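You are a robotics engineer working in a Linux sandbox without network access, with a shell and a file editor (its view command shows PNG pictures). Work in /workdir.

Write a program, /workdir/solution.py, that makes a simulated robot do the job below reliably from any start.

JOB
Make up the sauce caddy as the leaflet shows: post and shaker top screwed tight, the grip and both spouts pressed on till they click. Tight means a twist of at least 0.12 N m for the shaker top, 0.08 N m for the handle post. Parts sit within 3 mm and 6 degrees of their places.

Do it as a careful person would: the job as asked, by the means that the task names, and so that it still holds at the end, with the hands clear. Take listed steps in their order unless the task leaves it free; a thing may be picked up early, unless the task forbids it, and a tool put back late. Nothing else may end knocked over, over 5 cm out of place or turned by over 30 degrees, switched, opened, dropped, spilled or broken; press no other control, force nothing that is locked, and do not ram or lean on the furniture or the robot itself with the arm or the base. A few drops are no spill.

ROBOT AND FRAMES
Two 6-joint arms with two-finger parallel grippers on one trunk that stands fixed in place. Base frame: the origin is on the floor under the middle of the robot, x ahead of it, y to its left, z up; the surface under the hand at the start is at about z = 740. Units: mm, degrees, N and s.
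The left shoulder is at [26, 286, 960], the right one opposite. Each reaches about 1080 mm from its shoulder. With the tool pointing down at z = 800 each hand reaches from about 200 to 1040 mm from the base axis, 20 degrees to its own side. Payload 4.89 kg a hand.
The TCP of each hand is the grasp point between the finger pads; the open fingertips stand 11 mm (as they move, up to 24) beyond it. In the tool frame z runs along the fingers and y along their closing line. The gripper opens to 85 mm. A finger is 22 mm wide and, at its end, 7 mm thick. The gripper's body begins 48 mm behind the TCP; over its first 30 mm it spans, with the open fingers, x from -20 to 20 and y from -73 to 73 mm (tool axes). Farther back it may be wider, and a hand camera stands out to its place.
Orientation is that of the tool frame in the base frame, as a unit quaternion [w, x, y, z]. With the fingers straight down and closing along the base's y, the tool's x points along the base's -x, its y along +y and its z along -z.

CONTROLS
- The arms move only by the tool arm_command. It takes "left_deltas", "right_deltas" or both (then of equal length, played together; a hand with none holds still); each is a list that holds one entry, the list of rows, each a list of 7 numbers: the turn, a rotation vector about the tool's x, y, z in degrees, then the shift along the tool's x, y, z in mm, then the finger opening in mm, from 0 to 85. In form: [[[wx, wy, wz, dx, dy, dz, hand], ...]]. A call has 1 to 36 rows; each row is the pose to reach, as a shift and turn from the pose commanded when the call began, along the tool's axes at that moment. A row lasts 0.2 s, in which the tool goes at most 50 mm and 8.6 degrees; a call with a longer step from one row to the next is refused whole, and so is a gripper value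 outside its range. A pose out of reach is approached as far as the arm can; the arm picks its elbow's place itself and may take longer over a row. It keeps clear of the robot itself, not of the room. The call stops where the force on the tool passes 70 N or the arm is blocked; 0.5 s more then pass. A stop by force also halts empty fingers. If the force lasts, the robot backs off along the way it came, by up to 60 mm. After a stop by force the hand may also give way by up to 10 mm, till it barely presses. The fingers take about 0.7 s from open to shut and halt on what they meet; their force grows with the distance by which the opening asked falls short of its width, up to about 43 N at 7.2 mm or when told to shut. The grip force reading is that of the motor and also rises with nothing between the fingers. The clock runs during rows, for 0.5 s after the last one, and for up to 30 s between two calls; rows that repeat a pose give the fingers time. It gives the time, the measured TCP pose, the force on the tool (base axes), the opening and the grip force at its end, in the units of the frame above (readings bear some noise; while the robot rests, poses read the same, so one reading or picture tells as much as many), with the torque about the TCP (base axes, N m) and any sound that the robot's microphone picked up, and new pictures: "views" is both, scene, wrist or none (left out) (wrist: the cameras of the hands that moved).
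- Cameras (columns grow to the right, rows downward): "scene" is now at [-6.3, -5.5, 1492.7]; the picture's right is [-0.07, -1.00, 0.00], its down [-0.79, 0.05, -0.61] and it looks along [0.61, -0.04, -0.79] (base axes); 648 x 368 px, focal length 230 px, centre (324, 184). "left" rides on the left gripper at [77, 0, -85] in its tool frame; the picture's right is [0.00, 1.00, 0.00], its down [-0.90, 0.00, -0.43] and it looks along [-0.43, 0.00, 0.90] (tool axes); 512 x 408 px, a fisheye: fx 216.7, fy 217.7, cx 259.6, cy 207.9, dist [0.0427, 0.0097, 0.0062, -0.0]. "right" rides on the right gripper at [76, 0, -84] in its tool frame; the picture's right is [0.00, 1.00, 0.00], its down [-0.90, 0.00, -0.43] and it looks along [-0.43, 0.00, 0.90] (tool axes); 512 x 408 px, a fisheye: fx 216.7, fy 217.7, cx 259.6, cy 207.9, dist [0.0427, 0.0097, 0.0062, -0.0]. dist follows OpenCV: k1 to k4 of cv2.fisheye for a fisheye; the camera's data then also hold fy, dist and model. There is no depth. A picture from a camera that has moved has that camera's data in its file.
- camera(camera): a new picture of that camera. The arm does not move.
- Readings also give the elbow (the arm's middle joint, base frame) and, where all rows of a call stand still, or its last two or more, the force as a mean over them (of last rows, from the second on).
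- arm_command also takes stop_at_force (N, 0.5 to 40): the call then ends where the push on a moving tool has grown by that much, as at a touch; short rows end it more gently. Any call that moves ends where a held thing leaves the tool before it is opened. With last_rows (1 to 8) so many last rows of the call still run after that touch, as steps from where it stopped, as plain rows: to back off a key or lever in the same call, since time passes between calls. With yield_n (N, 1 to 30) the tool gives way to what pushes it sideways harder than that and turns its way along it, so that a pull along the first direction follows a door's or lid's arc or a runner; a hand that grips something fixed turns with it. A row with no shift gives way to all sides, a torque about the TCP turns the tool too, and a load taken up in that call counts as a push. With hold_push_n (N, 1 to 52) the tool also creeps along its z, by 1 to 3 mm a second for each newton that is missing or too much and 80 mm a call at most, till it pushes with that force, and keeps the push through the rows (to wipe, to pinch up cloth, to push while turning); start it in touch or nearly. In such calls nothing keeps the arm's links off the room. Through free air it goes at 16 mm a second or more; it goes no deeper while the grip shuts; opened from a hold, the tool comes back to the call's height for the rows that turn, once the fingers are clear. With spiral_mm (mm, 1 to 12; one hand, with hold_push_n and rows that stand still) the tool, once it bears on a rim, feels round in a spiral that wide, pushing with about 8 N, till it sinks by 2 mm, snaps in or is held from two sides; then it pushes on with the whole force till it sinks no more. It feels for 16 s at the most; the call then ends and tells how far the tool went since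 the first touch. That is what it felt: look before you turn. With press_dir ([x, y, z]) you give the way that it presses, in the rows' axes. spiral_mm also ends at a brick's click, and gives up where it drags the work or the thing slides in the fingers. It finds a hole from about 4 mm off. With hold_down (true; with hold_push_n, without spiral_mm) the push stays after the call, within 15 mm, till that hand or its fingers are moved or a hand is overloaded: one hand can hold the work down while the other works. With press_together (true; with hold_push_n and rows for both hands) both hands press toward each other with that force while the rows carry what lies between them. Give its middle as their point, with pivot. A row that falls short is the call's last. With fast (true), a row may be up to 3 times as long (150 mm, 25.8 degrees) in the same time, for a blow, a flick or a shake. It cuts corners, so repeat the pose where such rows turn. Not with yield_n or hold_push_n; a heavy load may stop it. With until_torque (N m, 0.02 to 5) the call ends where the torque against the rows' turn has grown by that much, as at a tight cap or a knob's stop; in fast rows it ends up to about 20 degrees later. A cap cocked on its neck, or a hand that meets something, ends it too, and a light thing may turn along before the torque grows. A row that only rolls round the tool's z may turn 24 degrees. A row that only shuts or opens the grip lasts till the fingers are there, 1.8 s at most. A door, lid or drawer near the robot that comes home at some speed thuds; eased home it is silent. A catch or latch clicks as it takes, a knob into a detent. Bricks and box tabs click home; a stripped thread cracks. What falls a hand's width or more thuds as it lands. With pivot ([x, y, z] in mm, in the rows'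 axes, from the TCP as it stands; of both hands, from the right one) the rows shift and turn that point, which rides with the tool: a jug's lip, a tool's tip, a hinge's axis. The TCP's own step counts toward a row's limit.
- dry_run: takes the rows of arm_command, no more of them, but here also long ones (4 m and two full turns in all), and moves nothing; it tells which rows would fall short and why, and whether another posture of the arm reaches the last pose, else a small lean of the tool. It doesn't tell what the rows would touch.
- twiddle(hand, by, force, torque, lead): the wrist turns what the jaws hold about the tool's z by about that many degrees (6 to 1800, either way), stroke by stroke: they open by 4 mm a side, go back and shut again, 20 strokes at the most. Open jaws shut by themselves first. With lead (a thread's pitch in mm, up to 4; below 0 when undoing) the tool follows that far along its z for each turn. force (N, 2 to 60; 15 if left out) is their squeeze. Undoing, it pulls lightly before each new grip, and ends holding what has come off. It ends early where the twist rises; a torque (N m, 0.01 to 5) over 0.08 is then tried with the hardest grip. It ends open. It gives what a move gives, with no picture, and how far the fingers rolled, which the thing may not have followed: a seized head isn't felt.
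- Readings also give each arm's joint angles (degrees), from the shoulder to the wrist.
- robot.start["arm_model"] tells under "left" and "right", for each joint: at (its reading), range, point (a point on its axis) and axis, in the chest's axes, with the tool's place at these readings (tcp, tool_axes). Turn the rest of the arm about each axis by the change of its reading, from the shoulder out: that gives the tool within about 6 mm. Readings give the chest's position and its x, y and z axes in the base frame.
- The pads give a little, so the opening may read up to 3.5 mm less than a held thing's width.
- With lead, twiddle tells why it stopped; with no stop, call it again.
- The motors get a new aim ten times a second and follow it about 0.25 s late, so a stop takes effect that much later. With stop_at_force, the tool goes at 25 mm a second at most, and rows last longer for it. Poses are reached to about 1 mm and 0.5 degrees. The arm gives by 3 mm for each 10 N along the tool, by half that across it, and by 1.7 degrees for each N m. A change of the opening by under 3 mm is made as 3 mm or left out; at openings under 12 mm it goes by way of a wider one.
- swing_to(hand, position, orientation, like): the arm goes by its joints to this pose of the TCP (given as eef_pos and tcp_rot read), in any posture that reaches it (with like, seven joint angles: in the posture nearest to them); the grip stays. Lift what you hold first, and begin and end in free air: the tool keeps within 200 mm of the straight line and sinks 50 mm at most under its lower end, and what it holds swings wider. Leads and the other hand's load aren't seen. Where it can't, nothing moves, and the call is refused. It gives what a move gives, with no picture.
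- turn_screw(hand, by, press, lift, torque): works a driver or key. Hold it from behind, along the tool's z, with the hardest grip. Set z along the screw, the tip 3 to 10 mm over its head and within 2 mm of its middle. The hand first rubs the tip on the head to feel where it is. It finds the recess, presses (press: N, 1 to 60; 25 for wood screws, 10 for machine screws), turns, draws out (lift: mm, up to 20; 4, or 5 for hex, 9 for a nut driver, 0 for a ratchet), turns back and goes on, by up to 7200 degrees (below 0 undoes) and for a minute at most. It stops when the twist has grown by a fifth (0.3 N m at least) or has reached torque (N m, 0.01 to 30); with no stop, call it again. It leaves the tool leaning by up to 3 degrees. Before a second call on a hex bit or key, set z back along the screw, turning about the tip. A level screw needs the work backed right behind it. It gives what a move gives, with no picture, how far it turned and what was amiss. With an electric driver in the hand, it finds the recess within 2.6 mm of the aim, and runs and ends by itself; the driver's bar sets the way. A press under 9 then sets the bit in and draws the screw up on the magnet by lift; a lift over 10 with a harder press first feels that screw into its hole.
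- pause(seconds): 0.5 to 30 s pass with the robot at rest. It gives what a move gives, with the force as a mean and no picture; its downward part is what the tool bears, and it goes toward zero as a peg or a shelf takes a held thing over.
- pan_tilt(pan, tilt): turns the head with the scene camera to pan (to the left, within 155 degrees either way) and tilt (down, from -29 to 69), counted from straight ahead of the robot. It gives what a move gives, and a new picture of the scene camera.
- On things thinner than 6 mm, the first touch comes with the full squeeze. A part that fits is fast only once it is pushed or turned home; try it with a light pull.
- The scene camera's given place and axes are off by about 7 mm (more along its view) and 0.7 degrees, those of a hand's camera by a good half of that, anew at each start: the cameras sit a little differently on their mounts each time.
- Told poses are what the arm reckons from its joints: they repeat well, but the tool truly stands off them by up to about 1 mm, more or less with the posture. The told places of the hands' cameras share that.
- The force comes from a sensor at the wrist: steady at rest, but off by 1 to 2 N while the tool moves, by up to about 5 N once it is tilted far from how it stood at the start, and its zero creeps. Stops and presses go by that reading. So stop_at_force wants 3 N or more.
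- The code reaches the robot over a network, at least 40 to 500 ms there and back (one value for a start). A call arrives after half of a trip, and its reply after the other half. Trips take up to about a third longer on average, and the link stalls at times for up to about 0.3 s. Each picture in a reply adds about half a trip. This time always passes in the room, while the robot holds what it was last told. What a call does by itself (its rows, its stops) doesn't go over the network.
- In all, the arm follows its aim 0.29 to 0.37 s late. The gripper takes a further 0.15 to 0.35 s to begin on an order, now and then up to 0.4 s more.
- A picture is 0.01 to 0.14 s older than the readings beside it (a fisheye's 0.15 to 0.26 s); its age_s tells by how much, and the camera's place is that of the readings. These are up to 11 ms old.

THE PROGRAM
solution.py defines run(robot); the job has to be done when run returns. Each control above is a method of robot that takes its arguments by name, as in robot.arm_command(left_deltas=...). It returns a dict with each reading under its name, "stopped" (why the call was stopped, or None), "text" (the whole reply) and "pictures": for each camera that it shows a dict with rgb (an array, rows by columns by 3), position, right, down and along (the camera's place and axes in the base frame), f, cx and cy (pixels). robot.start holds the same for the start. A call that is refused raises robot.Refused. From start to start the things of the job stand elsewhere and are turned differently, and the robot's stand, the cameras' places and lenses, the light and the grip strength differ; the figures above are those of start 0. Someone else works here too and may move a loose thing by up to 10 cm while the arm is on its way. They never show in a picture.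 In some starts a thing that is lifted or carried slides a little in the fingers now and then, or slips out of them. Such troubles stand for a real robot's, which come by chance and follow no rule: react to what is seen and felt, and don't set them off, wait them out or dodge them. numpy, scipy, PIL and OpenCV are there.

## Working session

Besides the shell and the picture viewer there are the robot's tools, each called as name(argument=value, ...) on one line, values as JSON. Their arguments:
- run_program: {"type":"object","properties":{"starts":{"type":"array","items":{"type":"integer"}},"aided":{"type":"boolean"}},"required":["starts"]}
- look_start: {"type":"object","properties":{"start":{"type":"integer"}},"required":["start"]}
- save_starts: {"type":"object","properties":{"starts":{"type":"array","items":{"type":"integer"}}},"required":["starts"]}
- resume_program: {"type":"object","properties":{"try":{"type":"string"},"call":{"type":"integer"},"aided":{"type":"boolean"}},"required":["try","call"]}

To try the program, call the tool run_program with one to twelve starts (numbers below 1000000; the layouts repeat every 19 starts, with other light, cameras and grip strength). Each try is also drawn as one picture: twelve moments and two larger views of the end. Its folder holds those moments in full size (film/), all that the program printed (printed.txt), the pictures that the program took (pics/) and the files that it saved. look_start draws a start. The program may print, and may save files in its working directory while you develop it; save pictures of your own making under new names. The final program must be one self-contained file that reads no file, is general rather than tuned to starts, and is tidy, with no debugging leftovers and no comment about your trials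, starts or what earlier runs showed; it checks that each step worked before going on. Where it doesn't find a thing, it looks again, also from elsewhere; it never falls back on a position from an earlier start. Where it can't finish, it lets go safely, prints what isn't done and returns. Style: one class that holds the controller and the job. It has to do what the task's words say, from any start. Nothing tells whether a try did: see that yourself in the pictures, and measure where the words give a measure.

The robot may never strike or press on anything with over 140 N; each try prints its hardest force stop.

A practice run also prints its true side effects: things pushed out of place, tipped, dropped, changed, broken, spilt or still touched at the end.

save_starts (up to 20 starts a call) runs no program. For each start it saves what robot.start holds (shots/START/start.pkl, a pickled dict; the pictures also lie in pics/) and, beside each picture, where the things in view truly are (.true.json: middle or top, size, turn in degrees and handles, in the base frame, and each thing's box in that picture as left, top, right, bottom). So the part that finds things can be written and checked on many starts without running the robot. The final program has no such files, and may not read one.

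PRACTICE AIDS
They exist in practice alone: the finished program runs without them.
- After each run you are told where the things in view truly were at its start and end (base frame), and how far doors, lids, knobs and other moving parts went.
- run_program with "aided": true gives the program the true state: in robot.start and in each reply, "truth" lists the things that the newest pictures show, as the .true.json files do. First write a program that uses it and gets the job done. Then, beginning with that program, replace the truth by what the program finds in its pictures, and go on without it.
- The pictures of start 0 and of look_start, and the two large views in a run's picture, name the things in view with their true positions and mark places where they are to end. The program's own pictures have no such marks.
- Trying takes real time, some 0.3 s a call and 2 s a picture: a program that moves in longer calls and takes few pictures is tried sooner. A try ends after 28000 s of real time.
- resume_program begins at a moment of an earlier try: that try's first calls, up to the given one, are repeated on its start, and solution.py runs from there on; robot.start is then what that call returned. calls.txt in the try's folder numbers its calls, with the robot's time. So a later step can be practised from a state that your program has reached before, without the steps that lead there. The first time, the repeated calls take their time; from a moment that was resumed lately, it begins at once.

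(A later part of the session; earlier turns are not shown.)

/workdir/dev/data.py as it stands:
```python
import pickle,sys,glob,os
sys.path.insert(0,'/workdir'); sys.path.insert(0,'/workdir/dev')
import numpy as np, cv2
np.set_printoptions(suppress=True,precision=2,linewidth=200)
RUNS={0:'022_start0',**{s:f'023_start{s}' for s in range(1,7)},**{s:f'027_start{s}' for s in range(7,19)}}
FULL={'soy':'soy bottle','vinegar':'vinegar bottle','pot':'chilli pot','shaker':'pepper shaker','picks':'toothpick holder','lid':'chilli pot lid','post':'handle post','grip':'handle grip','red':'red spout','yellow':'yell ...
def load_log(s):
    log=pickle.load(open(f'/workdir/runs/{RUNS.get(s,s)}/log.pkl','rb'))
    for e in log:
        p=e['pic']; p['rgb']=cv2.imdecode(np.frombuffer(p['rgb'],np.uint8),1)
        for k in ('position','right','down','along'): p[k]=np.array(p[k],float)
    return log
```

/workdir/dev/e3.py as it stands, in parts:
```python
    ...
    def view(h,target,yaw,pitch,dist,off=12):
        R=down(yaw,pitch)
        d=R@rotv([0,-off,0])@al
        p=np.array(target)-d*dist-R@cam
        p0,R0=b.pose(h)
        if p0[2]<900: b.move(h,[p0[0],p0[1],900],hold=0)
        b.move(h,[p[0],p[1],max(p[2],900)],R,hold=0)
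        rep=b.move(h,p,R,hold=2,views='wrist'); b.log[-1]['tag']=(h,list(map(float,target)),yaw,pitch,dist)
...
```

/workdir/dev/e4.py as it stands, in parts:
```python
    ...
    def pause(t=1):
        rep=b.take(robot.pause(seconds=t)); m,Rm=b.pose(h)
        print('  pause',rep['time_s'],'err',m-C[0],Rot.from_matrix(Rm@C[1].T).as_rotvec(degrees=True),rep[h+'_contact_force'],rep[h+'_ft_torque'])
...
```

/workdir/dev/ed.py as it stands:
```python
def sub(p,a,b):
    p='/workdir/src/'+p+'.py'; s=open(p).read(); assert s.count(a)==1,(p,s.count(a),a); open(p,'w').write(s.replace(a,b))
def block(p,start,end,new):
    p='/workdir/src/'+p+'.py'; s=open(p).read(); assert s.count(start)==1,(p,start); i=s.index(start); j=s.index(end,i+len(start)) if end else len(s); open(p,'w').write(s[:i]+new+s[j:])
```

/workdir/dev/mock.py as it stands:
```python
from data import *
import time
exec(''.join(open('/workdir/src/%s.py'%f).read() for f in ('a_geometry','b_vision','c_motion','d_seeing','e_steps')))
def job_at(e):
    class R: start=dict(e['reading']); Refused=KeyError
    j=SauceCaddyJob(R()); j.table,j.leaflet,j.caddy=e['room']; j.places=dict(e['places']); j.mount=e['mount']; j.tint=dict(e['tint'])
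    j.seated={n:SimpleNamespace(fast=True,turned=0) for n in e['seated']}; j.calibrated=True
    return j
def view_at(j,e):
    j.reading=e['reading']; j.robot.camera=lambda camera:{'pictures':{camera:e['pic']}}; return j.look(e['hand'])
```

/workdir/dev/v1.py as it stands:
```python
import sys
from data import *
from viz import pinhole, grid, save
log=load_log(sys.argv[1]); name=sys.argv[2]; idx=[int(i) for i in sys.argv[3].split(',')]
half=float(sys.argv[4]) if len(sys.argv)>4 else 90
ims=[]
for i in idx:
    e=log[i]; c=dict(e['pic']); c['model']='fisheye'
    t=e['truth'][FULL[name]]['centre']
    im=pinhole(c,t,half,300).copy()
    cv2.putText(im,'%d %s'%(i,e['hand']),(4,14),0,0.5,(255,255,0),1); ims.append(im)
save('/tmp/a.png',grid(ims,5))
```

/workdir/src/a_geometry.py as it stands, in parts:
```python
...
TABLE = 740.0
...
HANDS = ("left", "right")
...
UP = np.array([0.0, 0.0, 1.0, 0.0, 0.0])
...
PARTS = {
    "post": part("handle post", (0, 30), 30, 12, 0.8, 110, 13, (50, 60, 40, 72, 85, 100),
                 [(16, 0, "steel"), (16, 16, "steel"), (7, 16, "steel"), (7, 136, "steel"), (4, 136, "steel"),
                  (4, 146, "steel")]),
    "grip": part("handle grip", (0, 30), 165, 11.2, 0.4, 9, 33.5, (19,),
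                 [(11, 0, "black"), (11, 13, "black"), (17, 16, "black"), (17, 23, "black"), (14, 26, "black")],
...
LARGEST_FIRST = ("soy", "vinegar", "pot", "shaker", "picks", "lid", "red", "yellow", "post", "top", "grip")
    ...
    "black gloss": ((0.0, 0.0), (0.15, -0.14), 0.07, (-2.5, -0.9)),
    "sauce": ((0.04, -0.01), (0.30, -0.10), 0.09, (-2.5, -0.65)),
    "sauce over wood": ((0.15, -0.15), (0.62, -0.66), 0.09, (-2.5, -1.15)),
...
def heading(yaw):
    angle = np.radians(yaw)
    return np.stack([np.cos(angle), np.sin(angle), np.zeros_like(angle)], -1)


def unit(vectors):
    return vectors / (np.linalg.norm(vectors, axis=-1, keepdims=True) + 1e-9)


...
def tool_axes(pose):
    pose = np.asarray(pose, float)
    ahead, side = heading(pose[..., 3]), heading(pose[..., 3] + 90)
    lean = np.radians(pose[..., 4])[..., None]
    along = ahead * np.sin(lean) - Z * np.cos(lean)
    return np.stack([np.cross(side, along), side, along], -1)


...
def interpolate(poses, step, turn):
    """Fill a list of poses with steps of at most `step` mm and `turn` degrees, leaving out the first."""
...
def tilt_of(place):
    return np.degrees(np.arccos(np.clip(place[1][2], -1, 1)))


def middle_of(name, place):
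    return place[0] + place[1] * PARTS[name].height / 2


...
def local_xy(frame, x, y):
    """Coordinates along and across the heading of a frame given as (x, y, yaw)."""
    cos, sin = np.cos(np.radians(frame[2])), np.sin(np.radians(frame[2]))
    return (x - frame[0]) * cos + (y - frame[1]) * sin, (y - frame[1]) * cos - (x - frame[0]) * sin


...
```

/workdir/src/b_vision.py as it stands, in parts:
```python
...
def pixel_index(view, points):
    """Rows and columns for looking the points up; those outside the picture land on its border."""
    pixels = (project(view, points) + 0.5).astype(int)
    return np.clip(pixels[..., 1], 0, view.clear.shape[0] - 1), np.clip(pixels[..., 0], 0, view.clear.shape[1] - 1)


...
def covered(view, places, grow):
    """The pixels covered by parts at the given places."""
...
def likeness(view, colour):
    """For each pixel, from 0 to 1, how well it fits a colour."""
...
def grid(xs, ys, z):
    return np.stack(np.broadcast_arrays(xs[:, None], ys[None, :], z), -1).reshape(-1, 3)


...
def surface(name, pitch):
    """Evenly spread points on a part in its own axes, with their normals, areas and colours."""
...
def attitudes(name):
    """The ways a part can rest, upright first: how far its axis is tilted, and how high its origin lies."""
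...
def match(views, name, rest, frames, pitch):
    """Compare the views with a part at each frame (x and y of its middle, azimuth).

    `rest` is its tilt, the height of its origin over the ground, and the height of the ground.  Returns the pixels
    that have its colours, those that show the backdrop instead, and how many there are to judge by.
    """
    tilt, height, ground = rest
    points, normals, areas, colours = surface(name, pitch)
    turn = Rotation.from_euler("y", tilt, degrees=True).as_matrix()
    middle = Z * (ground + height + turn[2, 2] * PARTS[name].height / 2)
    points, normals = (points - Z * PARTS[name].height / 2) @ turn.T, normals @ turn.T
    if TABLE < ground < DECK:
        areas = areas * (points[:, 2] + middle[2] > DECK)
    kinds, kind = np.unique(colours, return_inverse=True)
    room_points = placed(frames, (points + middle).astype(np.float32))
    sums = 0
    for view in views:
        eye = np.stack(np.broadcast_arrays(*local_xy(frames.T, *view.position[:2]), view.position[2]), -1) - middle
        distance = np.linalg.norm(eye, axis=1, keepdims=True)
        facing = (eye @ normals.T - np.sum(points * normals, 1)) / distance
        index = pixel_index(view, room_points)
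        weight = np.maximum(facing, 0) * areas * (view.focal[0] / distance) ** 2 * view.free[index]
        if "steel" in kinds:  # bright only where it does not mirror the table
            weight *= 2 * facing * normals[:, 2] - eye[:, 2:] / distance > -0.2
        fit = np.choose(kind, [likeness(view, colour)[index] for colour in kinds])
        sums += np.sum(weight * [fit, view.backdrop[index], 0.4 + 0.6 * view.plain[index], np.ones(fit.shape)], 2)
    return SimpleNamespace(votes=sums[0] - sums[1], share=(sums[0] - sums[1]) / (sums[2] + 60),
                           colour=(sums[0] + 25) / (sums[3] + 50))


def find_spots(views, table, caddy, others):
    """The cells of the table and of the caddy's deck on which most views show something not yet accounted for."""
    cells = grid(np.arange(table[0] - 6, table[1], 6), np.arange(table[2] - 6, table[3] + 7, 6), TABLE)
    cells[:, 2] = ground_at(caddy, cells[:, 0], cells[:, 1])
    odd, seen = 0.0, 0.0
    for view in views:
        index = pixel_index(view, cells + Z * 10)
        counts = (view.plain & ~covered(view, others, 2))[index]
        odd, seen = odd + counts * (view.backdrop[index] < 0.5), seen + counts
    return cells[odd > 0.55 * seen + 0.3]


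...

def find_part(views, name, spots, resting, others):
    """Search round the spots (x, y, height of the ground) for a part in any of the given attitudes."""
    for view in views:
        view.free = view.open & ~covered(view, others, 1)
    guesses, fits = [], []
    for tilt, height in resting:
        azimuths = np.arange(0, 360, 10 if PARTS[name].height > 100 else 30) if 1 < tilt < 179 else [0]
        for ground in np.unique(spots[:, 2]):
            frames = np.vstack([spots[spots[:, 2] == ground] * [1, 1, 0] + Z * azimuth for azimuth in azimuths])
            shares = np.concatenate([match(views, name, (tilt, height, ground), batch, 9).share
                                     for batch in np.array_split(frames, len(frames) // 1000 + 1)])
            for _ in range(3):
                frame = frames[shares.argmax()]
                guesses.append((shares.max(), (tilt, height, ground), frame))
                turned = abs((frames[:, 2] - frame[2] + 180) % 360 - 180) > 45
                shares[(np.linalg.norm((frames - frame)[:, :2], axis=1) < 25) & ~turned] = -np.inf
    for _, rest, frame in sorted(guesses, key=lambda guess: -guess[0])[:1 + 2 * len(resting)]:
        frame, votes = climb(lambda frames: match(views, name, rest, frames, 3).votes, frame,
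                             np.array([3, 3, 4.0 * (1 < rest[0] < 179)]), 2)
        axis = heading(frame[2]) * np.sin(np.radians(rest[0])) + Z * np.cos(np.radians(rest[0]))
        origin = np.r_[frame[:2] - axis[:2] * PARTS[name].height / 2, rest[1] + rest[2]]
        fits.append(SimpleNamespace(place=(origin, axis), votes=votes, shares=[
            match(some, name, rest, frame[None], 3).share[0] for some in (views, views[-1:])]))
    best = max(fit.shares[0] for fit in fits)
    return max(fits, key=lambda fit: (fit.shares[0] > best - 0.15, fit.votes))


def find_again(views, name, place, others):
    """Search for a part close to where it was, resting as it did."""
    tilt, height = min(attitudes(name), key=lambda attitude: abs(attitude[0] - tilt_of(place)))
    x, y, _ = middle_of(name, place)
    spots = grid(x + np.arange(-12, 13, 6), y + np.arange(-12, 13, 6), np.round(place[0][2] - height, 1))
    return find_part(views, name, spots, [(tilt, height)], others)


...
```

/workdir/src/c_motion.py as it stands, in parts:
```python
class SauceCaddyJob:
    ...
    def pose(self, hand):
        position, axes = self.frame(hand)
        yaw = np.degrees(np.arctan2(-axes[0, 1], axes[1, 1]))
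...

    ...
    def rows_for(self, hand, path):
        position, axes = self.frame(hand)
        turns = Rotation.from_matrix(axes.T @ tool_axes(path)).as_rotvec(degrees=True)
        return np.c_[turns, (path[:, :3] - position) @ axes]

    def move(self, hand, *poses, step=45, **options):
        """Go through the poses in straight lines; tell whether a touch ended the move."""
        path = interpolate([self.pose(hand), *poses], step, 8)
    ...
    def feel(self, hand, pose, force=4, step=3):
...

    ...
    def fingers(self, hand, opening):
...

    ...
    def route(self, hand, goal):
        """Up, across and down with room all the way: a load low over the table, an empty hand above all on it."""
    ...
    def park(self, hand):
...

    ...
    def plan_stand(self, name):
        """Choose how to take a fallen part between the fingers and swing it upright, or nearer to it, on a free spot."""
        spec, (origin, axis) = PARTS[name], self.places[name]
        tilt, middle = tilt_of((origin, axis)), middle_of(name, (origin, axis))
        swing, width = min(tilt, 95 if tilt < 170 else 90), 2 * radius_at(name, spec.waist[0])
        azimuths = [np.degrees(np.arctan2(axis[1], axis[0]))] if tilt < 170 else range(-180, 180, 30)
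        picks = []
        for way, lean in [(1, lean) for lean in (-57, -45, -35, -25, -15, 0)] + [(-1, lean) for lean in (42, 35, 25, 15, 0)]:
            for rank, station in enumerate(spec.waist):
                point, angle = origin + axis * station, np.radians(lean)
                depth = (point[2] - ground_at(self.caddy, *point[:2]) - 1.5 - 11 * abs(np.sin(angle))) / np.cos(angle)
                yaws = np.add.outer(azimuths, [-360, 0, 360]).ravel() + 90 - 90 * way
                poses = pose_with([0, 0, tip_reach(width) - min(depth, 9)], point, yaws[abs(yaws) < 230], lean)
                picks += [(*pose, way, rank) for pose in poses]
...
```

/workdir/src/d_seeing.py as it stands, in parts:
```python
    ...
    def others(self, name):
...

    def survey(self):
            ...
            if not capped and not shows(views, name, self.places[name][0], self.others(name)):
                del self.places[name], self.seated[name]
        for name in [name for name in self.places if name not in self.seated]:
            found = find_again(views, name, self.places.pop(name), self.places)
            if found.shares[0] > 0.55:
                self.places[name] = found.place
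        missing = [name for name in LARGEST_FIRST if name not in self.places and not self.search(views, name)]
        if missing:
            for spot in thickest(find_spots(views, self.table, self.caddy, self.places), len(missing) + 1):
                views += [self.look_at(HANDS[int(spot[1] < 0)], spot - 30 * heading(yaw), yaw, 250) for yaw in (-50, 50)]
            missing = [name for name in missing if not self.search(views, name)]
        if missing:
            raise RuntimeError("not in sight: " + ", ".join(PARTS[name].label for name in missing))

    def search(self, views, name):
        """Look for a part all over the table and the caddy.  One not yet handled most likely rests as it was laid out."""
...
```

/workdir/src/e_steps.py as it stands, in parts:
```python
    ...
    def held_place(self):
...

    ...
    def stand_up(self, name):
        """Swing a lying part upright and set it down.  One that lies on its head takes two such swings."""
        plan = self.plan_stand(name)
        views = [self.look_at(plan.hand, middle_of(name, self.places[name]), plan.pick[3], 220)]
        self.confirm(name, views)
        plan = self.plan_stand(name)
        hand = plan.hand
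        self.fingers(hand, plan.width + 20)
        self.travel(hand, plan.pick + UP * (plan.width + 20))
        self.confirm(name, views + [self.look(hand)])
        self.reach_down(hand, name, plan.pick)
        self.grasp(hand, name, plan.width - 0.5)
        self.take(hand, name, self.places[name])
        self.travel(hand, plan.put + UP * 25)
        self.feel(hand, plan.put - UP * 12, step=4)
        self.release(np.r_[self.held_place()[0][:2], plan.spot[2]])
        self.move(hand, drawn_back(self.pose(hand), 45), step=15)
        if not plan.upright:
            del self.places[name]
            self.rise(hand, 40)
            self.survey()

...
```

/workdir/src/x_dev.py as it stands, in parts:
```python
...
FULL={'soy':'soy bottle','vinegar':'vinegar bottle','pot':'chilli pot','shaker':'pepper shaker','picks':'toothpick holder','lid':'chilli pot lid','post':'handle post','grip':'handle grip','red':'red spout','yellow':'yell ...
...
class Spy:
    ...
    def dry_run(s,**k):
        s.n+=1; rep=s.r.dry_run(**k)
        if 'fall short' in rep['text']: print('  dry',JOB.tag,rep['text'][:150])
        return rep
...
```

View /tmp/a.png

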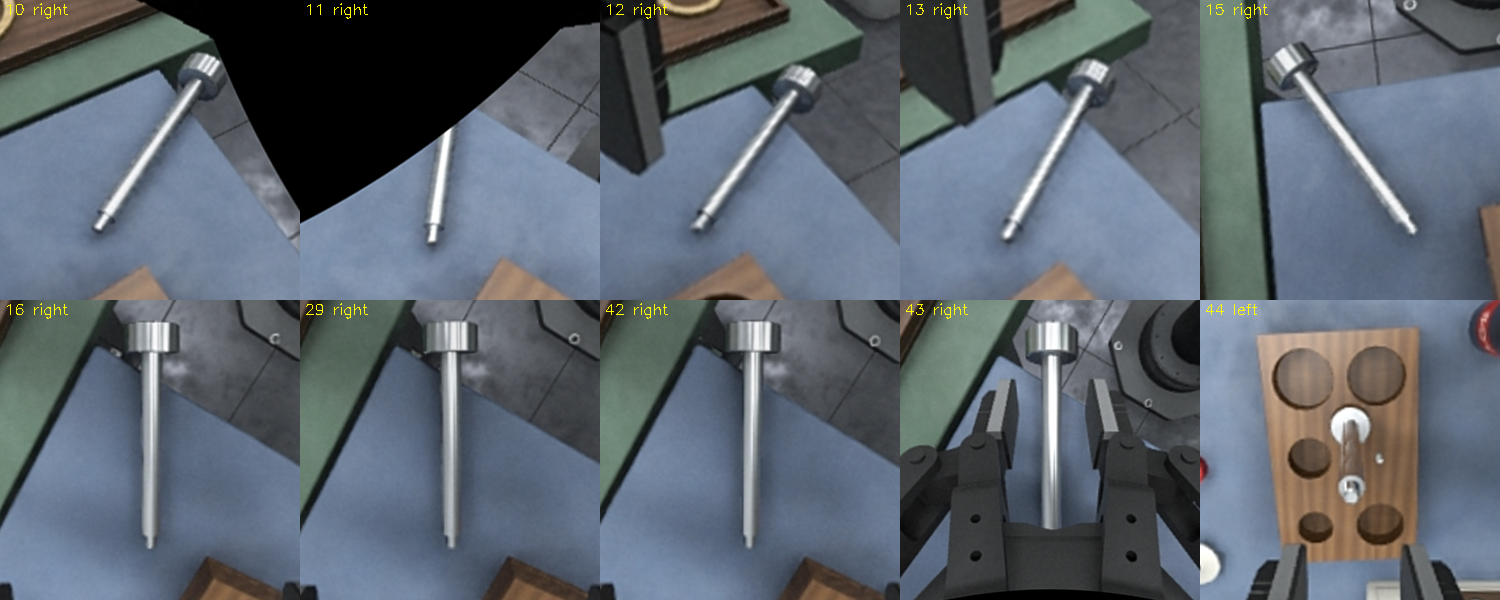

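```bash
cd /workdir/dev; cat > reg.py <<'E'
"""usage: reg.py out.pkl glob... : replays first survey + confirm views"""
import sys,pickle
from multiprocessing import Pool
from mock import *
def one(run):
    log=load_log(run); res=[]
    first=[e for e in log[4:16]]
    later=next(e for e in log if e['tag']!='survey')
    j=job_at(later); j.places={}; j.seated={}
    views=[view_at(j,e) for e in first]
    truth=log[15]['truth']
    seen=[]
    import mock
    orig=mock.find_part
    def spy(v,n,*a):
        r=orig(v,n,*a); seen.append(r); return r
    mock.find_part=spy
    for n in LARGEST_FIRST:
        ok=j.search(views,n); r=seen[-1]; t=truth[FULL[n]]
        res.append(('survey',run,n,ok,r.shares[0],r.shares[0],np.linalg.norm(middle_of(n,r.place)-t['centre']),15))
    mock.find_part=orig
    prev=None
    for i,e in enumerate(log):
        if not e['tag'].startswith(('stand','fetch')): prev=None; continue
        n=e['tag'].split()[1]; j=job_at(e); v=view_at(j,e)
        vs=[prev[1],v] if prev and prev[0]==e['tag'] else [v]; prev=(e['tag'],v)
        t=e['truth'][FULL[n]]
        if np.linalg.norm(middle_of(n,j.places[n])-t['centre'])>12: continue
        r=find_again(vs,n,j.places[n],j.others(n))
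        res.append((e['tag'].split()[0]+str(len(vs)),run,n,True,*r.shares,np.linalg.norm(middle_of(n,r.place)-t['centre']),i))
    return res
if __name__=='__main__':
    runs=sorted(os.path.basename(p) for g in sys.argv[2:] for p in glob.glob('/workdir/runs/'+g) if os.path.exists(p+'/log.pkl'))
    with Pool(2) as p: R=sum(p.map(one,runs,1),[])
    pickle.dump(R,open(sys.argv[1],'wb'))
    for kind in ('survey','stand1','stand2','fetch1','fetch2'):
        out=[]
        for n in PARTS:
            r=[x for x in R if x[0]==kind and x[2]==n]
            if r: out.append('%s %.2f/%.2f e%.1f/%.1f'%(n,min(x[5] for x in r),np.median([x[5] for x in r]),np.mean([x[6] for x in r]),max(x[6] for x in r)))
        print(kind,' | '.join(out))
    for x in R:
        if x[5]<(0.5 if x[0]=='survey' else 0.4) or x[6]>3.5: print(x[0],x[1],x[2],x[3],'%.2f %.2f err %.1f'%x[4:7],x[7])
E
export OMP_NUM_THREADS=1; time python3 reg.py /tmp/r0.pkl '031*' '032*'
```

```text
survey post 0.64/0.83 e1.4/5.6 | grip 0.55/0.72 e1.1/2.1 | soy 0.16/0.63 e12.4/269.7 | vinegar 0.69/0.79 e0.9/1.5 | red 0.80/0.85 e1.6/2.8 | yellow 0.80/0.87 e1.1/2.1 | pot 0.73/0.77 e1.0/2.8 | shaker 0.74/0.85 e1.1/1.8 | picks 0.66/0.81 e1.4/2.8 | top 0.76/0.84 e1.2/2.8 | lid 0.73/0.81 e1.0/2.0
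stand1 post 0.73/0.85 e2.7/15.8
stand2 post 0.46/0.81 e2.1/9.4
fetch1 post 0.54/0.61 e1.1/2.4 | grip 0.75/0.81 e1.1/2.2 | soy 0.49/0.57 e1.1/2.5 | vinegar 0.66/0.73 e1.2/2.5 | red 0.83/0.85 e1.7/3.3 | yellow 0.82/0.88 e1.4/2.4 | pot 0.74/0.81 e1.6/3.6 | shaker 0.86/0.90 e1.4/2.7 | picks 0.75/0.80 e1.5/2.9 | top 0.76/0.90 e1.5/4.2 | lid 0.82/0.85 e1.3/2.9
fetch2 post 0.58/0.66 e1.2/2.3 | grip 0.78/0.87 e1.2/2.2 | soy 0.51/0.59 e1.0/2.5 | vinegar 0.68/0.74 e1.1/2.5 | red 0.82/0.85 e1.6/3.1 | yellow 0.83/0.88 e1.3/2.8 | pot 0.67/0.79 e1.4/3.6 | shaker 0.85/0.90 e1.3/2.6 | picks 0.76/0.80 e1.4/2.9 | top 0.60/0.90 e1.9/4.0 | lid 0.76/0.79 e1.1/2.6
survey 031_start2 post True 0.64 0.64 err 5.6 15
stand2 031_start2 post True 0.63 0.58 err 8.7 15
survey 031_start8 soy False 0.16 0.16 err 269.7 15
fetch1 032_start14 top True 0.91 0.91 err 4.2 54
fetch2 032_start14 top True 0.88 0.83 err 4.0 55
stand1 032_start17 post True 0.77 0.77 err 15.8 16
stand1 032_start17 post True 0.77 0.77 err 13.1 29
stand1 032_start17 post True 0.73 0.73 err 8.3 42
stand2 032_start17 post True 0.70 0.67 err 9.4 43
fetch1 032_start19 pot True 0.85 0.85 err 3.6 56
fetch2 032_start19 pot True 0.85 0.83 err 3.6 57
survey 032_start8 soy False 0.40 0.40 err 2.8 15
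real	1m57.806s
user	3m42.699s
sys	0m1.078s
```

```bash
cd /workdir/dev; cat > t_soy.py <<'E'
from mock import *
name=sys.argv[1]
pts,nrm,areas,cols=surface(name,3)
acc={}
T=[]
for run in sorted(os.path.basename(p) for p in glob.glob('/workdir/runs/03[12]*'))[::2]:
    log=load_log(run); later=next(e for e in log if e['tag']!='survey')
    for i,e in enumerate(log):
        if not (4<=i<16 or e['tag']=='fetch '+name): continue
        j=job_at(later if i<16 else e); v=view_at(j,e)
        t=e['truth'].get(FULL[name])
        if not t or t['tilt']>1: continue
        o=np.array([*t['centre'][:2],TABLE]); P=pts+o
        oth={n:p for n,p in j.places.items() if n!=name}
        free=v.plain&~covered(v,oth,1)
        d=unit(v.position-P); f=np.sum(d*nrm,1); idx=pixel_index(v,P)
        ok=(f>0)&free[idx]
        fit=np.array([likeness(v,c)[idx] for c in np.unique(cols)])[np.unique(cols,return_inverse=True)[1],np.arange(len(cols))]
        T.append(np.c_[pts[:,2],f,fit,v.backdrop[idx],v.tones[0][idx],v.tones[1][idx],v.tones[2][idx],nrm[:,2]][ok])
T=np.vstack(T)
H=[0,*PARTS[name].profile[2:,1]]; H=np.unique(H)
for lo,hi in list(zip(H,H[1:]))+[(H[-1]-.01,999)]:
    print('h %d-%d'%(lo,hi))
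    for a,b in [(0,.15),(.15,.3),(.3,.45),(.45,.6),(.6,.8),(.8,1.01)]:
        s=T[(T[:,0]>=lo)&(T[:,0]<hi-.01)&(T[:,1]>=a)&(T[:,1]<b)]
        if len(s)>50: print('   f %.2f n %6d fit %.2f back %.2f'%(a,len(s),s[:,2].mean(),s[:,3].mean()),'rg',np.percentile(s[:,4],[10,50,90]),'bg',np.percentile(s[:,5],[10,50,90]),'L',np.percentile(s[:,6],[10,50,90]))
E
python3 t_soy.py soy
```

```text
h 0-24
   f 0.00 n   4158 fit 0.41 back 0.21 rg [0.01 0.18 0.44] bg [-0.06 -0.01  0.01] L [-0.61 -0.42 -0.21]
   f 0.15 n   4462 fit 0.61 back 0.33 rg [-0.01  0.06  0.44] bg [-0.03  0.01  0.03] L [-0.83 -0.61 -0.38]
   f 0.30 n   2896 fit 0.67 back 0.21 rg [-0.02  0.02  0.5 ] bg [-0.02  0.01  0.04] L [-1.12 -0.87 -0.59]
   f 0.45 n   2362 fit 0.69 back 0.11 rg [-0.02  0.02  0.44] bg [-0.02  0.02  0.05] L [-1.3  -1.08 -0.77]
   f 0.60 n   1815 fit 0.71 back 0.07 rg [-0.02  0.03  0.45] bg [-0.02  0.02  0.05] L [-1.33 -1.16 -0.89]
   f 0.80 n    262 fit 0.72 back 0.03 rg [-0.02  0.04  0.43] bg [-0.06  0.01  0.04] L [-1.27 -1.16 -0.91]
h 24-48
   f 0.00 n   3921 fit 0.49 back 0.04 rg [0.1  0.34 0.63] bg [-0.09 -0.04  0.  ] L [-0.57 -0.39 -0.15]
   f 0.15 n   4594 fit 0.84 back 0.00 rg [0.4  0.62 1.01] bg [-0.19 -0.11 -0.04] L [-0.77 -0.54 -0.2 ]
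   f 0.30 n   2886 fit 0.87 back 0.00 rg [0.52 0.79 1.22] bg [-0.21 -0.15 -0.06] L [-0.93 -0.69 -0.24]
   f 0.45 n   2460 fit 0.86 back 0.00 rg [0.59 0.98 1.32] bg [-0.23 -0.18 -0.09] L [-1.05 -0.79 -0.28]
   f 0.60 n   1919 fit 0.88 back 0.00 rg [0.66 1.11 1.35] bg [-0.24 -0.19 -0.11] L [-1.08 -0.85 -0.39]
   f 0.80 n    225 fit 0.93 back 0.00 rg [0.89 1.2  1.32] bg [-0.23 -0.18 -0.11] L [-1.12 -0.9  -0.71]
h 48-72
   f 0.00 n   2882 fit 0.26 back 0.82 rg [-0.02  0.    0.04] bg [-0.02  0.01  0.03] L [-0.48 -0.28 -0.05]
   f 0.15 n   3030 fit 0.53 back 0.53 rg [-0.01  0.02  0.16] bg [-0.03  0.01  0.03] L [-0.66 -0.46 -0.23]
   f 0.30 n   3780 fit 0.75 back 0.21 rg [0.   0.06 0.42] bg [-0.07  0.    0.03] L [-0.97 -0.76 -0.54]
   f 0.45 n   2321 fit 0.76 back 0.03 rg [0.03 0.12 0.56] bg [-0.15 -0.02  0.02] L [-1.18 -0.99 -0.79]
   f 0.60 n   2332 fit 0.73 back 0.00 rg [0.07 0.19 0.68] bg [-0.26 -0.08 -0.  ] L [-1.25 -1.1  -0.92]
   f 0.80 n    684 fit 0.71 back 0.00 rg [0.1  0.22 0.71] bg [-0.21 -0.12 -0.03] L [-1.23 -1.11 -0.91]
h 72-98
   f 0.00 n   1891 fit 0.22 back 0.77 rg [-0.01  0.02  0.06] bg [-0.07 -0.02  0.01] L [-0.46 -0.21 -0.02]
   f 0.15 n   1982 fit 0.45 back 0.68 rg [-0.02  0.01  0.07] bg [-0.07 -0.    0.03] L [-0.64 -0.4  -0.13]
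   f 0.30 n   2166 fit 0.76 back 0.40 rg [-0.01  0.03  0.12] bg [-0.1  -0.    0.03] L [-0.91 -0.7  -0.44]
   f 0.45 n   2728 fit 0.89 back 0.06 rg [0.02 0.09 0.19] bg [-0.15 -0.02  0.02] L [-1.16 -0.99 -0.8 ]
   f 0.60 n   1979 fit 0.89 back 0.00 rg [0.08 0.17 0.32] bg [-0.28 -0.11 -0.01] L [-1.31 -1.12 -0.97]
   f 0.80 n    767 fit 0.88 back 0.00 rg [0.13 0.22 0.32] bg [-0.29 -0.19 -0.09] L [-1.31 -1.19 -1.05]
h 98-108
   f 0.00 n    311 fit 0.81 back 0.04 rg [0.09 0.14 0.17] bg [-0.18 -0.15 -0.08] L [-1.25 -0.82 -0.38]
   f 0.15 n    332 fit 0.76 back 0.01 rg [0.1  0.15 0.23] bg [-0.19 -0.14 -0.08] L [-1.44 -1.02 -0.64]
   f 0.30 n    396 fit 0.51 back 0.00 rg [0.12 0.21 0.37] bg [-0.21 -0.14 -0.08] L [-1.88 -1.44 -0.84]
   f 0.45 n    309 fit 0.57 back 0.03 rg [0.1  0.18 0.32] bg [-0.2  -0.13 -0.06] L [-1.72 -1.27 -0.6 ]
   f 0.60 n    386 fit 0.63 back 0.04 rg [0.09 0.17 0.27] bg [-0.19 -0.14 -0.05] L [-1.55 -1.08 -0.54]
   f 0.80 n    866 fit 0.74 back 0.01 rg [0.09 0.12 0.25] bg [-0.18 -0.14 -0.09] L [-1.47 -0.77 -0.31]
h 107-999
   f 0.45 n     97 fit 0.69 back 0.16 rg [0.06 0.13 0.17] bg [-0.18 -0.15 -0.05] L [-0.63 -0.47 -0.23]
   f 0.60 n    278 fit 0.68 back 0.10 rg [0.06 0.14 0.19] bg [-0.19 -0.15 -0.05] L [-0.82 -0.56 -0.2 ]
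   f 0.80 n    926 fit 0.82 back 0.04 rg [0.08 0.13 0.16] bg [-0.18 -0.16 -0.09] L [-0.78 -0.5  -0.15]
```

```bash
cd /workdir/dev; python3 - <<'E'
from ed import *
sub('b_vision','''        if "steel" in kinds:  # bright only where it does not mirror the table
            weight *= 2 * facing * normals[:, 2] - eye[:, 2:] / distance > -0.2
''','''        if "steel" in kinds:  # stands out only against the table, and only where it does not mirror it
            weight *= view.plain[index] & (2 * facing * normals[:, 2] - eye[:, 2:] / distance > -0.2)
        if "sauce" in kinds:  # glass mirrors the table at flat angles
            weight *= (colours != "sauce") | (facing > 0.3)
''')
sub('a_geometry','"sauce": ((0.04, -0.01), (0.30, -0.10), 0.09, (-2.5, -0.65)),','"sauce": ((0.02, 0.0), (0.45, -0.10), 0.09, (-2.5, -0.65)),')
sub('b_vision','''def find_spots(views, table, caddy, others):
    """The cells of the table and of the caddy's deck on which most views show something not yet accounted for."""
    cells = grid(np.arange(table[0] - 6, table[1], 6), np.arange(table[2] - 6, table[3] + 7, 6), TABLE)
''','''def find_spots(views, table, leaflet, caddy, others):
    """The cells of the table and of the caddy's deck on which most views show something not yet accounted for."""
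    cells = grid(np.arange(table[0] - 6, table[1] - 20, 6), np.arange(table[2] - 6, table[3] + 7, 6), TABLE)
    behind, across = local_xy(leaflet, cells[:, 0], cells[:, 1])
    cells = cells[(behind < 0) | (abs(across) > 225)]
''')
s=open('/workdir/src/d_seeing.py').read().replace('find_spots(views, self.table, self.caddy','find_spots(views, self.table, self.leaflet, self.caddy'); open('/workdir/src/d_seeing.py','w').write(s)
E
export OMP_NUM_THREADS=1; time python3 reg.py /tmp/r1.pkl '031*' '032*'
```

```text
survey post 0.75/0.85 e1.8/5.7 | grip 0.55/0.72 e1.1/2.1 | soy 0.41/0.73 e1.0/2.8 | vinegar 0.69/0.79 e0.9/1.5 | red 0.80/0.85 e1.6/2.8 | yellow 0.80/0.87 e1.1/2.1 | pot 0.73/0.77 e1.0/2.8 | shaker 0.74/0.85 e1.1/1.8 | picks 0.66/0.81 e1.4/2.8 | top 0.76/0.84 e1.2/2.8 | lid 0.73/0.81 e1.0/2.0
stand1 post 0.80/0.88 e1.7/4.0
stand2 post 0.62/0.84 e4.6/66.6
fetch1 post 0.54/0.61 e1.1/2.4 | grip 0.75/0.81 e1.1/2.2 | soy 0.64/0.74 e1.1/2.4 | vinegar 0.66/0.73 e1.2/2.5 | red 0.83/0.85 e1.7/3.3 | yellow 0.82/0.88 e1.4/2.4 | pot 0.74/0.81 e1.6/3.6 | shaker 0.86/0.90 e1.4/2.7 | picks 0.75/0.80 e1.5/2.9 | top 0.76/0.90 e1.5/4.2 | lid 0.82/0.85 e1.3/2.9
fetch2 post 0.58/0.66 e1.2/2.3 | grip 0.78/0.87 e1.2/2.2 | soy 0.62/0.76 e1.0/2.4 | vinegar 0.68/0.74 e1.1/2.5 | red 0.82/0.85 e1.6/3.1 | yellow 0.83/0.88 e1.3/2.8 | pot 0.67/0.79 e1.4/3.6 | shaker 0.85/0.90 e1.3/2.6 | picks 0.76/0.80 e1.4/2.9 | top 0.60/0.90 e1.9/4.0 | lid 0.76/0.79 e1.1/2.6
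stand2 031_start11 post True 0.87 0.89 err 5.9 15
survey 031_start2 post True 0.88 0.88 err 5.6 15
stand2 031_start2 post True 0.88 0.84 err 5.6 15
stand2 031_start5 post True 0.83 0.83 err 66.6 15
survey 031_start8 soy False 0.41 0.41 err 2.2 15
fetch1 032_start14 top True 0.91 0.91 err 4.2 54
fetch2 032_start14 top True 0.88 0.83 err 4.0 55
survey 032_start16 post True 0.75 0.75 err 4.6 15
survey 032_start17 post True 0.78 0.78 err 5.7 15
stand1 032_start17 post True 0.86 0.86 err 4.0 42
stand2 032_start17 post True 0.81 0.75 err 4.0 43
fetch1 032_start19 pot True 0.85 0.85 err 3.6 56
fetch2 032_start19 pot True 0.85 0.83 err 3.6 57
real	1m48.633s
user	3m31.060s
sys	0m1.133s
```

```bash
cd /workdir/dev; cat > t1.py <<'E'
from mock import *
for run in ('031_start5','031_start11','031_start2'):
    log=load_log(run); vs=[]
    for i in (14,15):
        e=log[i]; j=job_at(e); vs.append(view_at(j,e)); r=find_again(vs,'post',j.places['post'],j.others('post'))
        print(run,e['tag'],e['truth']['handle post'],middle_of('post',j.places['post']),middle_of('post',r.place),r.place[1],r.shares,r.votes)
E
python3 t1.py; python3 v1.py 031_start5 post 4,5,6,7,8,9,10,13,14,15 110
```

```text
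031_start5 stand post {'name': 'handle post', 'centre': [576.0, -206.0, 751.0], 'size': [32.0, 32.0, 146.0], 'yaw': 179.0, 'tilt': 95, 'foot_top_z': [730.0, 773.0]} [ 576.25 -206.25  751.69] [ 575.5  -205.5   751.69] [-1.    0.02 -0.07] [np.float64(0.8747534115106497), np.float64(0.8747534115106497)] 1407.4710130058065
031_start5 stand post {'name': 'handle post', 'centre': [576.0, -206.0, 751.0], 'size': [32.0, 32.0, 146.0], 'yaw': 179.0, 'tilt': 95, 'foot_top_z': [730.0, 773.0]} [ 575.5  -205.5   751.69] [ 509.5  -203.25  751.69] [ 1.   -0.05 -0.07] [np.float64(0.8312204552785002), np.float64(0.83133181767518)] 4836.142253340373
031_start11 stand post {'name': 'handle post', 'centre': [539.0, -48.0, 750.0], 'size': [32.0, 32.0, 146.0], 'yaw': -131.0, 'tilt': 95, 'foot_top_z': [724.0, 776.0]} [541.   -49.5  751.69] [541.   -49.5  751.69] [-0.92  0.37 -0.07] [np.float64(0.9023994082514192), np.float64(0.9023994082514192)] 1163.9517973256586
031_start11 stand post {'name': 'handle post', 'centre': [539.0, -48.0, 750.0], 'size': [32.0, 32.0, 146.0], 'yaw': -131.0, 'tilt': 95, 'foot_top_z': [724.0, 776.0]} [541.   -49.5  751.69] [533.5  -46.5  751.69] [-0.92  0.37 -0.07] [np.float64(0.8715059031412987), np.float64(0.8876889521082497)] 3523.361074877596
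031_start2 stand post {'name': 'handle post', 'centre': [701.0, -360.0, 751.0], 'size': [32.0, 32.0, 146.0], 'yaw': 123.0, 'tilt': 95, 'foot_top_z': [730.0, 773.0]} [ 700.5  -359.25  751.69] [ 701.25 -359.25  751.69] [-0.54  0.84 -0.07] [np.float64(0.892350260673926), np.float64(0.892350260673926)] 905.6229477728511
031_start2 stand post {'name': 'handle post', 'centre': [701.0, -360.0, 751.0], 'size': [32.0, 32.0, 146.0], 'yaw': 123.0, 'tilt': 95, 'foot_top_z': [730.0, 773.0]} [ 701.25 -359.25  751.69] [ 704.25 -364.5   751.69] [-0.54  0.84 -0.07] [np.float64(0.8833679468875141), np.float64(0.8351677215537673)] 2065.341832949202
```

View /tmp/a.png

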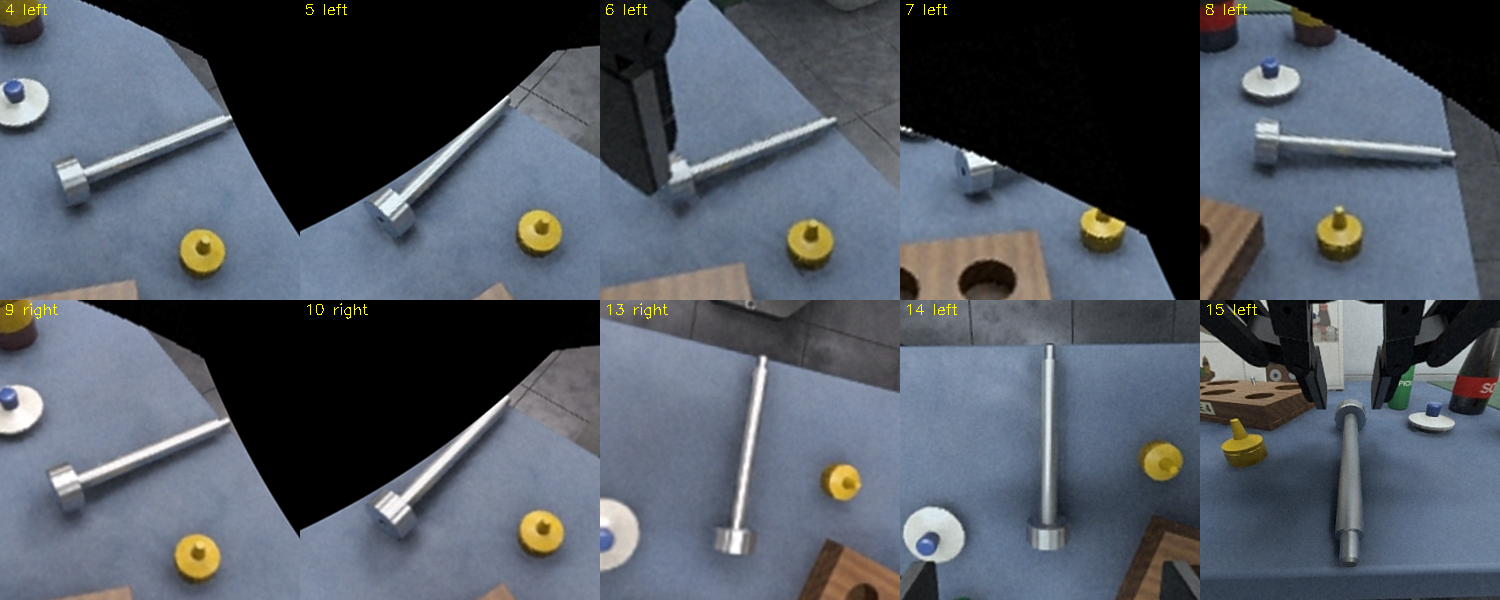

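```bash
cd /workdir/dev; python3 - <<'E'
from ed import *
sub('b_vision','''areas * (view.focal[0] / distance) ** 2 * view.free[index]''','''areas * np.minimum(view.focal[0] / distance, 1.2) ** 2 * view.free[index]''')
sub('b_vision','''def find_part(views, name, spots, resting, others):
    """Search round the spots (x, y, height of the ground) for a part in any of the given attitudes."""
    for view in views:
        view.free = view.open & ~covered(view, others, 1)
    guesses, fits = [], []
    for tilt, height in resting:
        azimuths = np.arange(0, 360, 10 if PARTS[name].height > 100 else 30) if 1 < tilt < 179 else [0]
        for ground in np.unique(spots[:, 2]):
            frames = np.vstack([spots[spots[:, 2] == ground] * [1, 1, 0] + Z * azimuth for azimuth in azimuths])
''','''def find_part(views, name, spots, resting, others, azimuths=None):
    """Search round the spots (x, y, height of the ground) for a part in any of the given attitudes."""
    for view in views:
        view.free = view.open & ~covered(view, others, 1)
    guesses, fits = [], []
    azimuths = azimuths or range(0, 360, 10 if PARTS[name].height > 100 else 30)
    for tilt, height in resting:
        for ground in np.unique(spots[:, 2]):
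            frames = np.vstack([spots[spots[:, 2] == ground] * [1, 1, 0] + Z * azimuth
                                for azimuth in (azimuths if 1 < tilt < 179 else [0])])
''')
sub('b_vision','''    return find_part(views, name, spots, [(tilt, height)], others)
''','''    return find_part(views, name, spots, [(tilt, height)], others, [azimuth_of(place) + turn for turn in (-10, 0, 10)])
''')
sub('a_geometry','''def middle_of(name, place):''','''def azimuth_of(place):
    return np.degrees(np.arctan2(place[1][1], place[1][0]))


def middle_of(name, place):''')
sub('c_motion','''[np.degrees(np.arctan2(axis[1], axis[0]))] if tilt''','''[azimuth_of((origin, axis))] if tilt''')
sub('c_motion','''        turns = Rotation.from_matrix(axes.T @ tool_axes(path)).as_rotvec(degrees=True)
''','''        turns = Rotation.from_matrix(axes.T @ tool_axes(path)).as_rotvec(degrees=True)
        for earlier, turn in zip(turns, turns[1:]):
            if np.linalg.norm(turn - earlier) > 180:  # go on past half a turn
                turn -= 360 * unit(turn)
''')
sub('x_dev',"print('  dry'","print('    dry'")
E
export OMP_NUM_THREADS=1; time python3 reg.py /tmp/r2.pkl '031*' '032*'
```

```text
survey post 0.75/0.85 e1.6/5.7 | grip 0.55/0.72 e1.1/2.1 | soy 0.41/0.74 e1.0/2.8 | vinegar 0.69/0.79 e0.9/1.5 | red 0.80/0.85 e1.6/2.8 | yellow 0.80/0.87 e1.1/2.1 | pot 0.73/0.77 e1.0/2.8 | shaker 0.74/0.85 e1.1/1.8 | picks 0.66/0.81 e1.4/2.8 | top 0.76/0.84 e1.2/2.8 | lid 0.73/0.81 e1.0/2.0
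stand1 post 0.80/0.88 e1.6/3.2
stand2 post 0.62/0.83 e1.9/9.4
fetch1 post 0.54/0.61 e1.1/2.4 | grip 0.75/0.81 e1.1/2.2 | soy 0.64/0.74 e1.1/2.4 | vinegar 0.66/0.73 e1.2/2.5 | red 0.83/0.85 e1.7/3.3 | yellow 0.82/0.88 e1.4/2.4 | pot 0.74/0.81 e1.6/3.6 | shaker 0.86/0.90 e1.4/2.7 | picks 0.75/0.80 e1.5/2.9 | top 0.76/0.90 e1.5/4.2 | lid 0.82/0.85 e1.3/2.9
fetch2 post 0.58/0.66 e1.2/2.3 | grip 0.77/0.85 e1.2/2.2 | soy 0.62/0.76 e1.0/2.4 | vinegar 0.68/0.74 e1.1/2.5 | red 0.81/0.84 e1.7/3.1 | yellow 0.82/0.86 e1.4/2.8 | pot 0.67/0.79 e1.4/3.6 | shaker 0.84/0.89 e1.4/2.6 | picks 0.75/0.80 e1.4/2.9 | top 0.59/0.87 e2.0/4.8 | lid 0.75/0.78 e1.1/2.6
stand2 031_start2 post True 0.87 0.80 err 4.0 15
survey 031_start8 soy False 0.41 0.41 err 2.2 15
fetch1 032_start14 top True 0.91 0.91 err 4.2 54
fetch2 032_start14 top True 0.89 0.82 err 4.8 55
survey 032_start16 post True 0.75 0.75 err 4.6 15
survey 032_start17 post True 0.78 0.78 err 5.7 15
stand2 032_start17 post True 0.84 0.79 err 9.4 43
fetch1 032_start19 pot True 0.85 0.85 err 3.6 56
fetch2 032_start19 pot True 0.85 0.83 err 3.6 57
real	1m47.202s
user	3m26.762s
sys	0m1.031s
```

```bash
cd /workdir/dev; python3 - <<'E'
from ed import *
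sub('d_seeing','spot - 30 * heading(yaw)','spot - 70 * heading(yaw)')
sub('e_steps','self.feel(hand, plan.put - UP * 12, step=4)','self.feel(hand, plan.put - UP * 20, step=4)')
E
cat > /workdir/src/x_drop.py <<'E'

class Drop(Dev):
    def __init__(self,robot):
        super().__init__(robot)
        self.rng=np.random.default_rng(int(abs(sum(robot.start['left_eef_pos'])+sum(robot.start['right_eef_pos']))*10)+SEED)
        self.todo=set(self.rng.choice(POOL,NDROP,replace=False))
    def travel(self,hand,goal):
        if self.held and self.tag.startswith('aim') and self.held.name in self.todo:
            n=self.held.name; self.todo.discard(n)
            self.park(HANDS[hand=='left'])
            path=interpolate([self.pose(hand),*self.route(hand,goal)],20,8)
            self.move(hand,*path[:1+self.rng.integers(len(path))])
            print('DROP',n,'from',self.held_place()[0]-[0,0,TABLE],'call',self.robot.n)
            w=self.held.width; self.held=None
            self.fingers(hand,w+6); self.robot.r.pause(seconds=0.5); self.robot.n+=1
            raise RuntimeError('dropped')
        super().travel(hand,goal)
    def survey(self):
        try: super().survey()
        finally:
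            for n in self.handled:
                t=self.truth.get(FULL[n])
                if n not in self.seated and t: print('  true',n,t['centre'],t['tilt'],'| seen',*((middle_of(n,self.places[n]),round(tilt_of(self.places[n]))) if n in self.places else ('-',)))
Dev=Drop
SEED=0; POOL=list(PARTS); NDROP=4
E
cd /workdir; cat > build.sh <<'E'
#!/bin/sh
cd /workdir; tail=""; for f in ${@:-z_main}; do tail="$tail src/$f.py"; done
cat src/a_geometry.py src/b_vision.py src/c_motion.py src/d_seeing.py src/e_steps.py $tail > solution.py; python3 -c "import ast;ast.parse(open('solution.py').read())"; wc -l solution.py
E
./build.sh x_dev x_drop
```

```text
1460 solution.py
```

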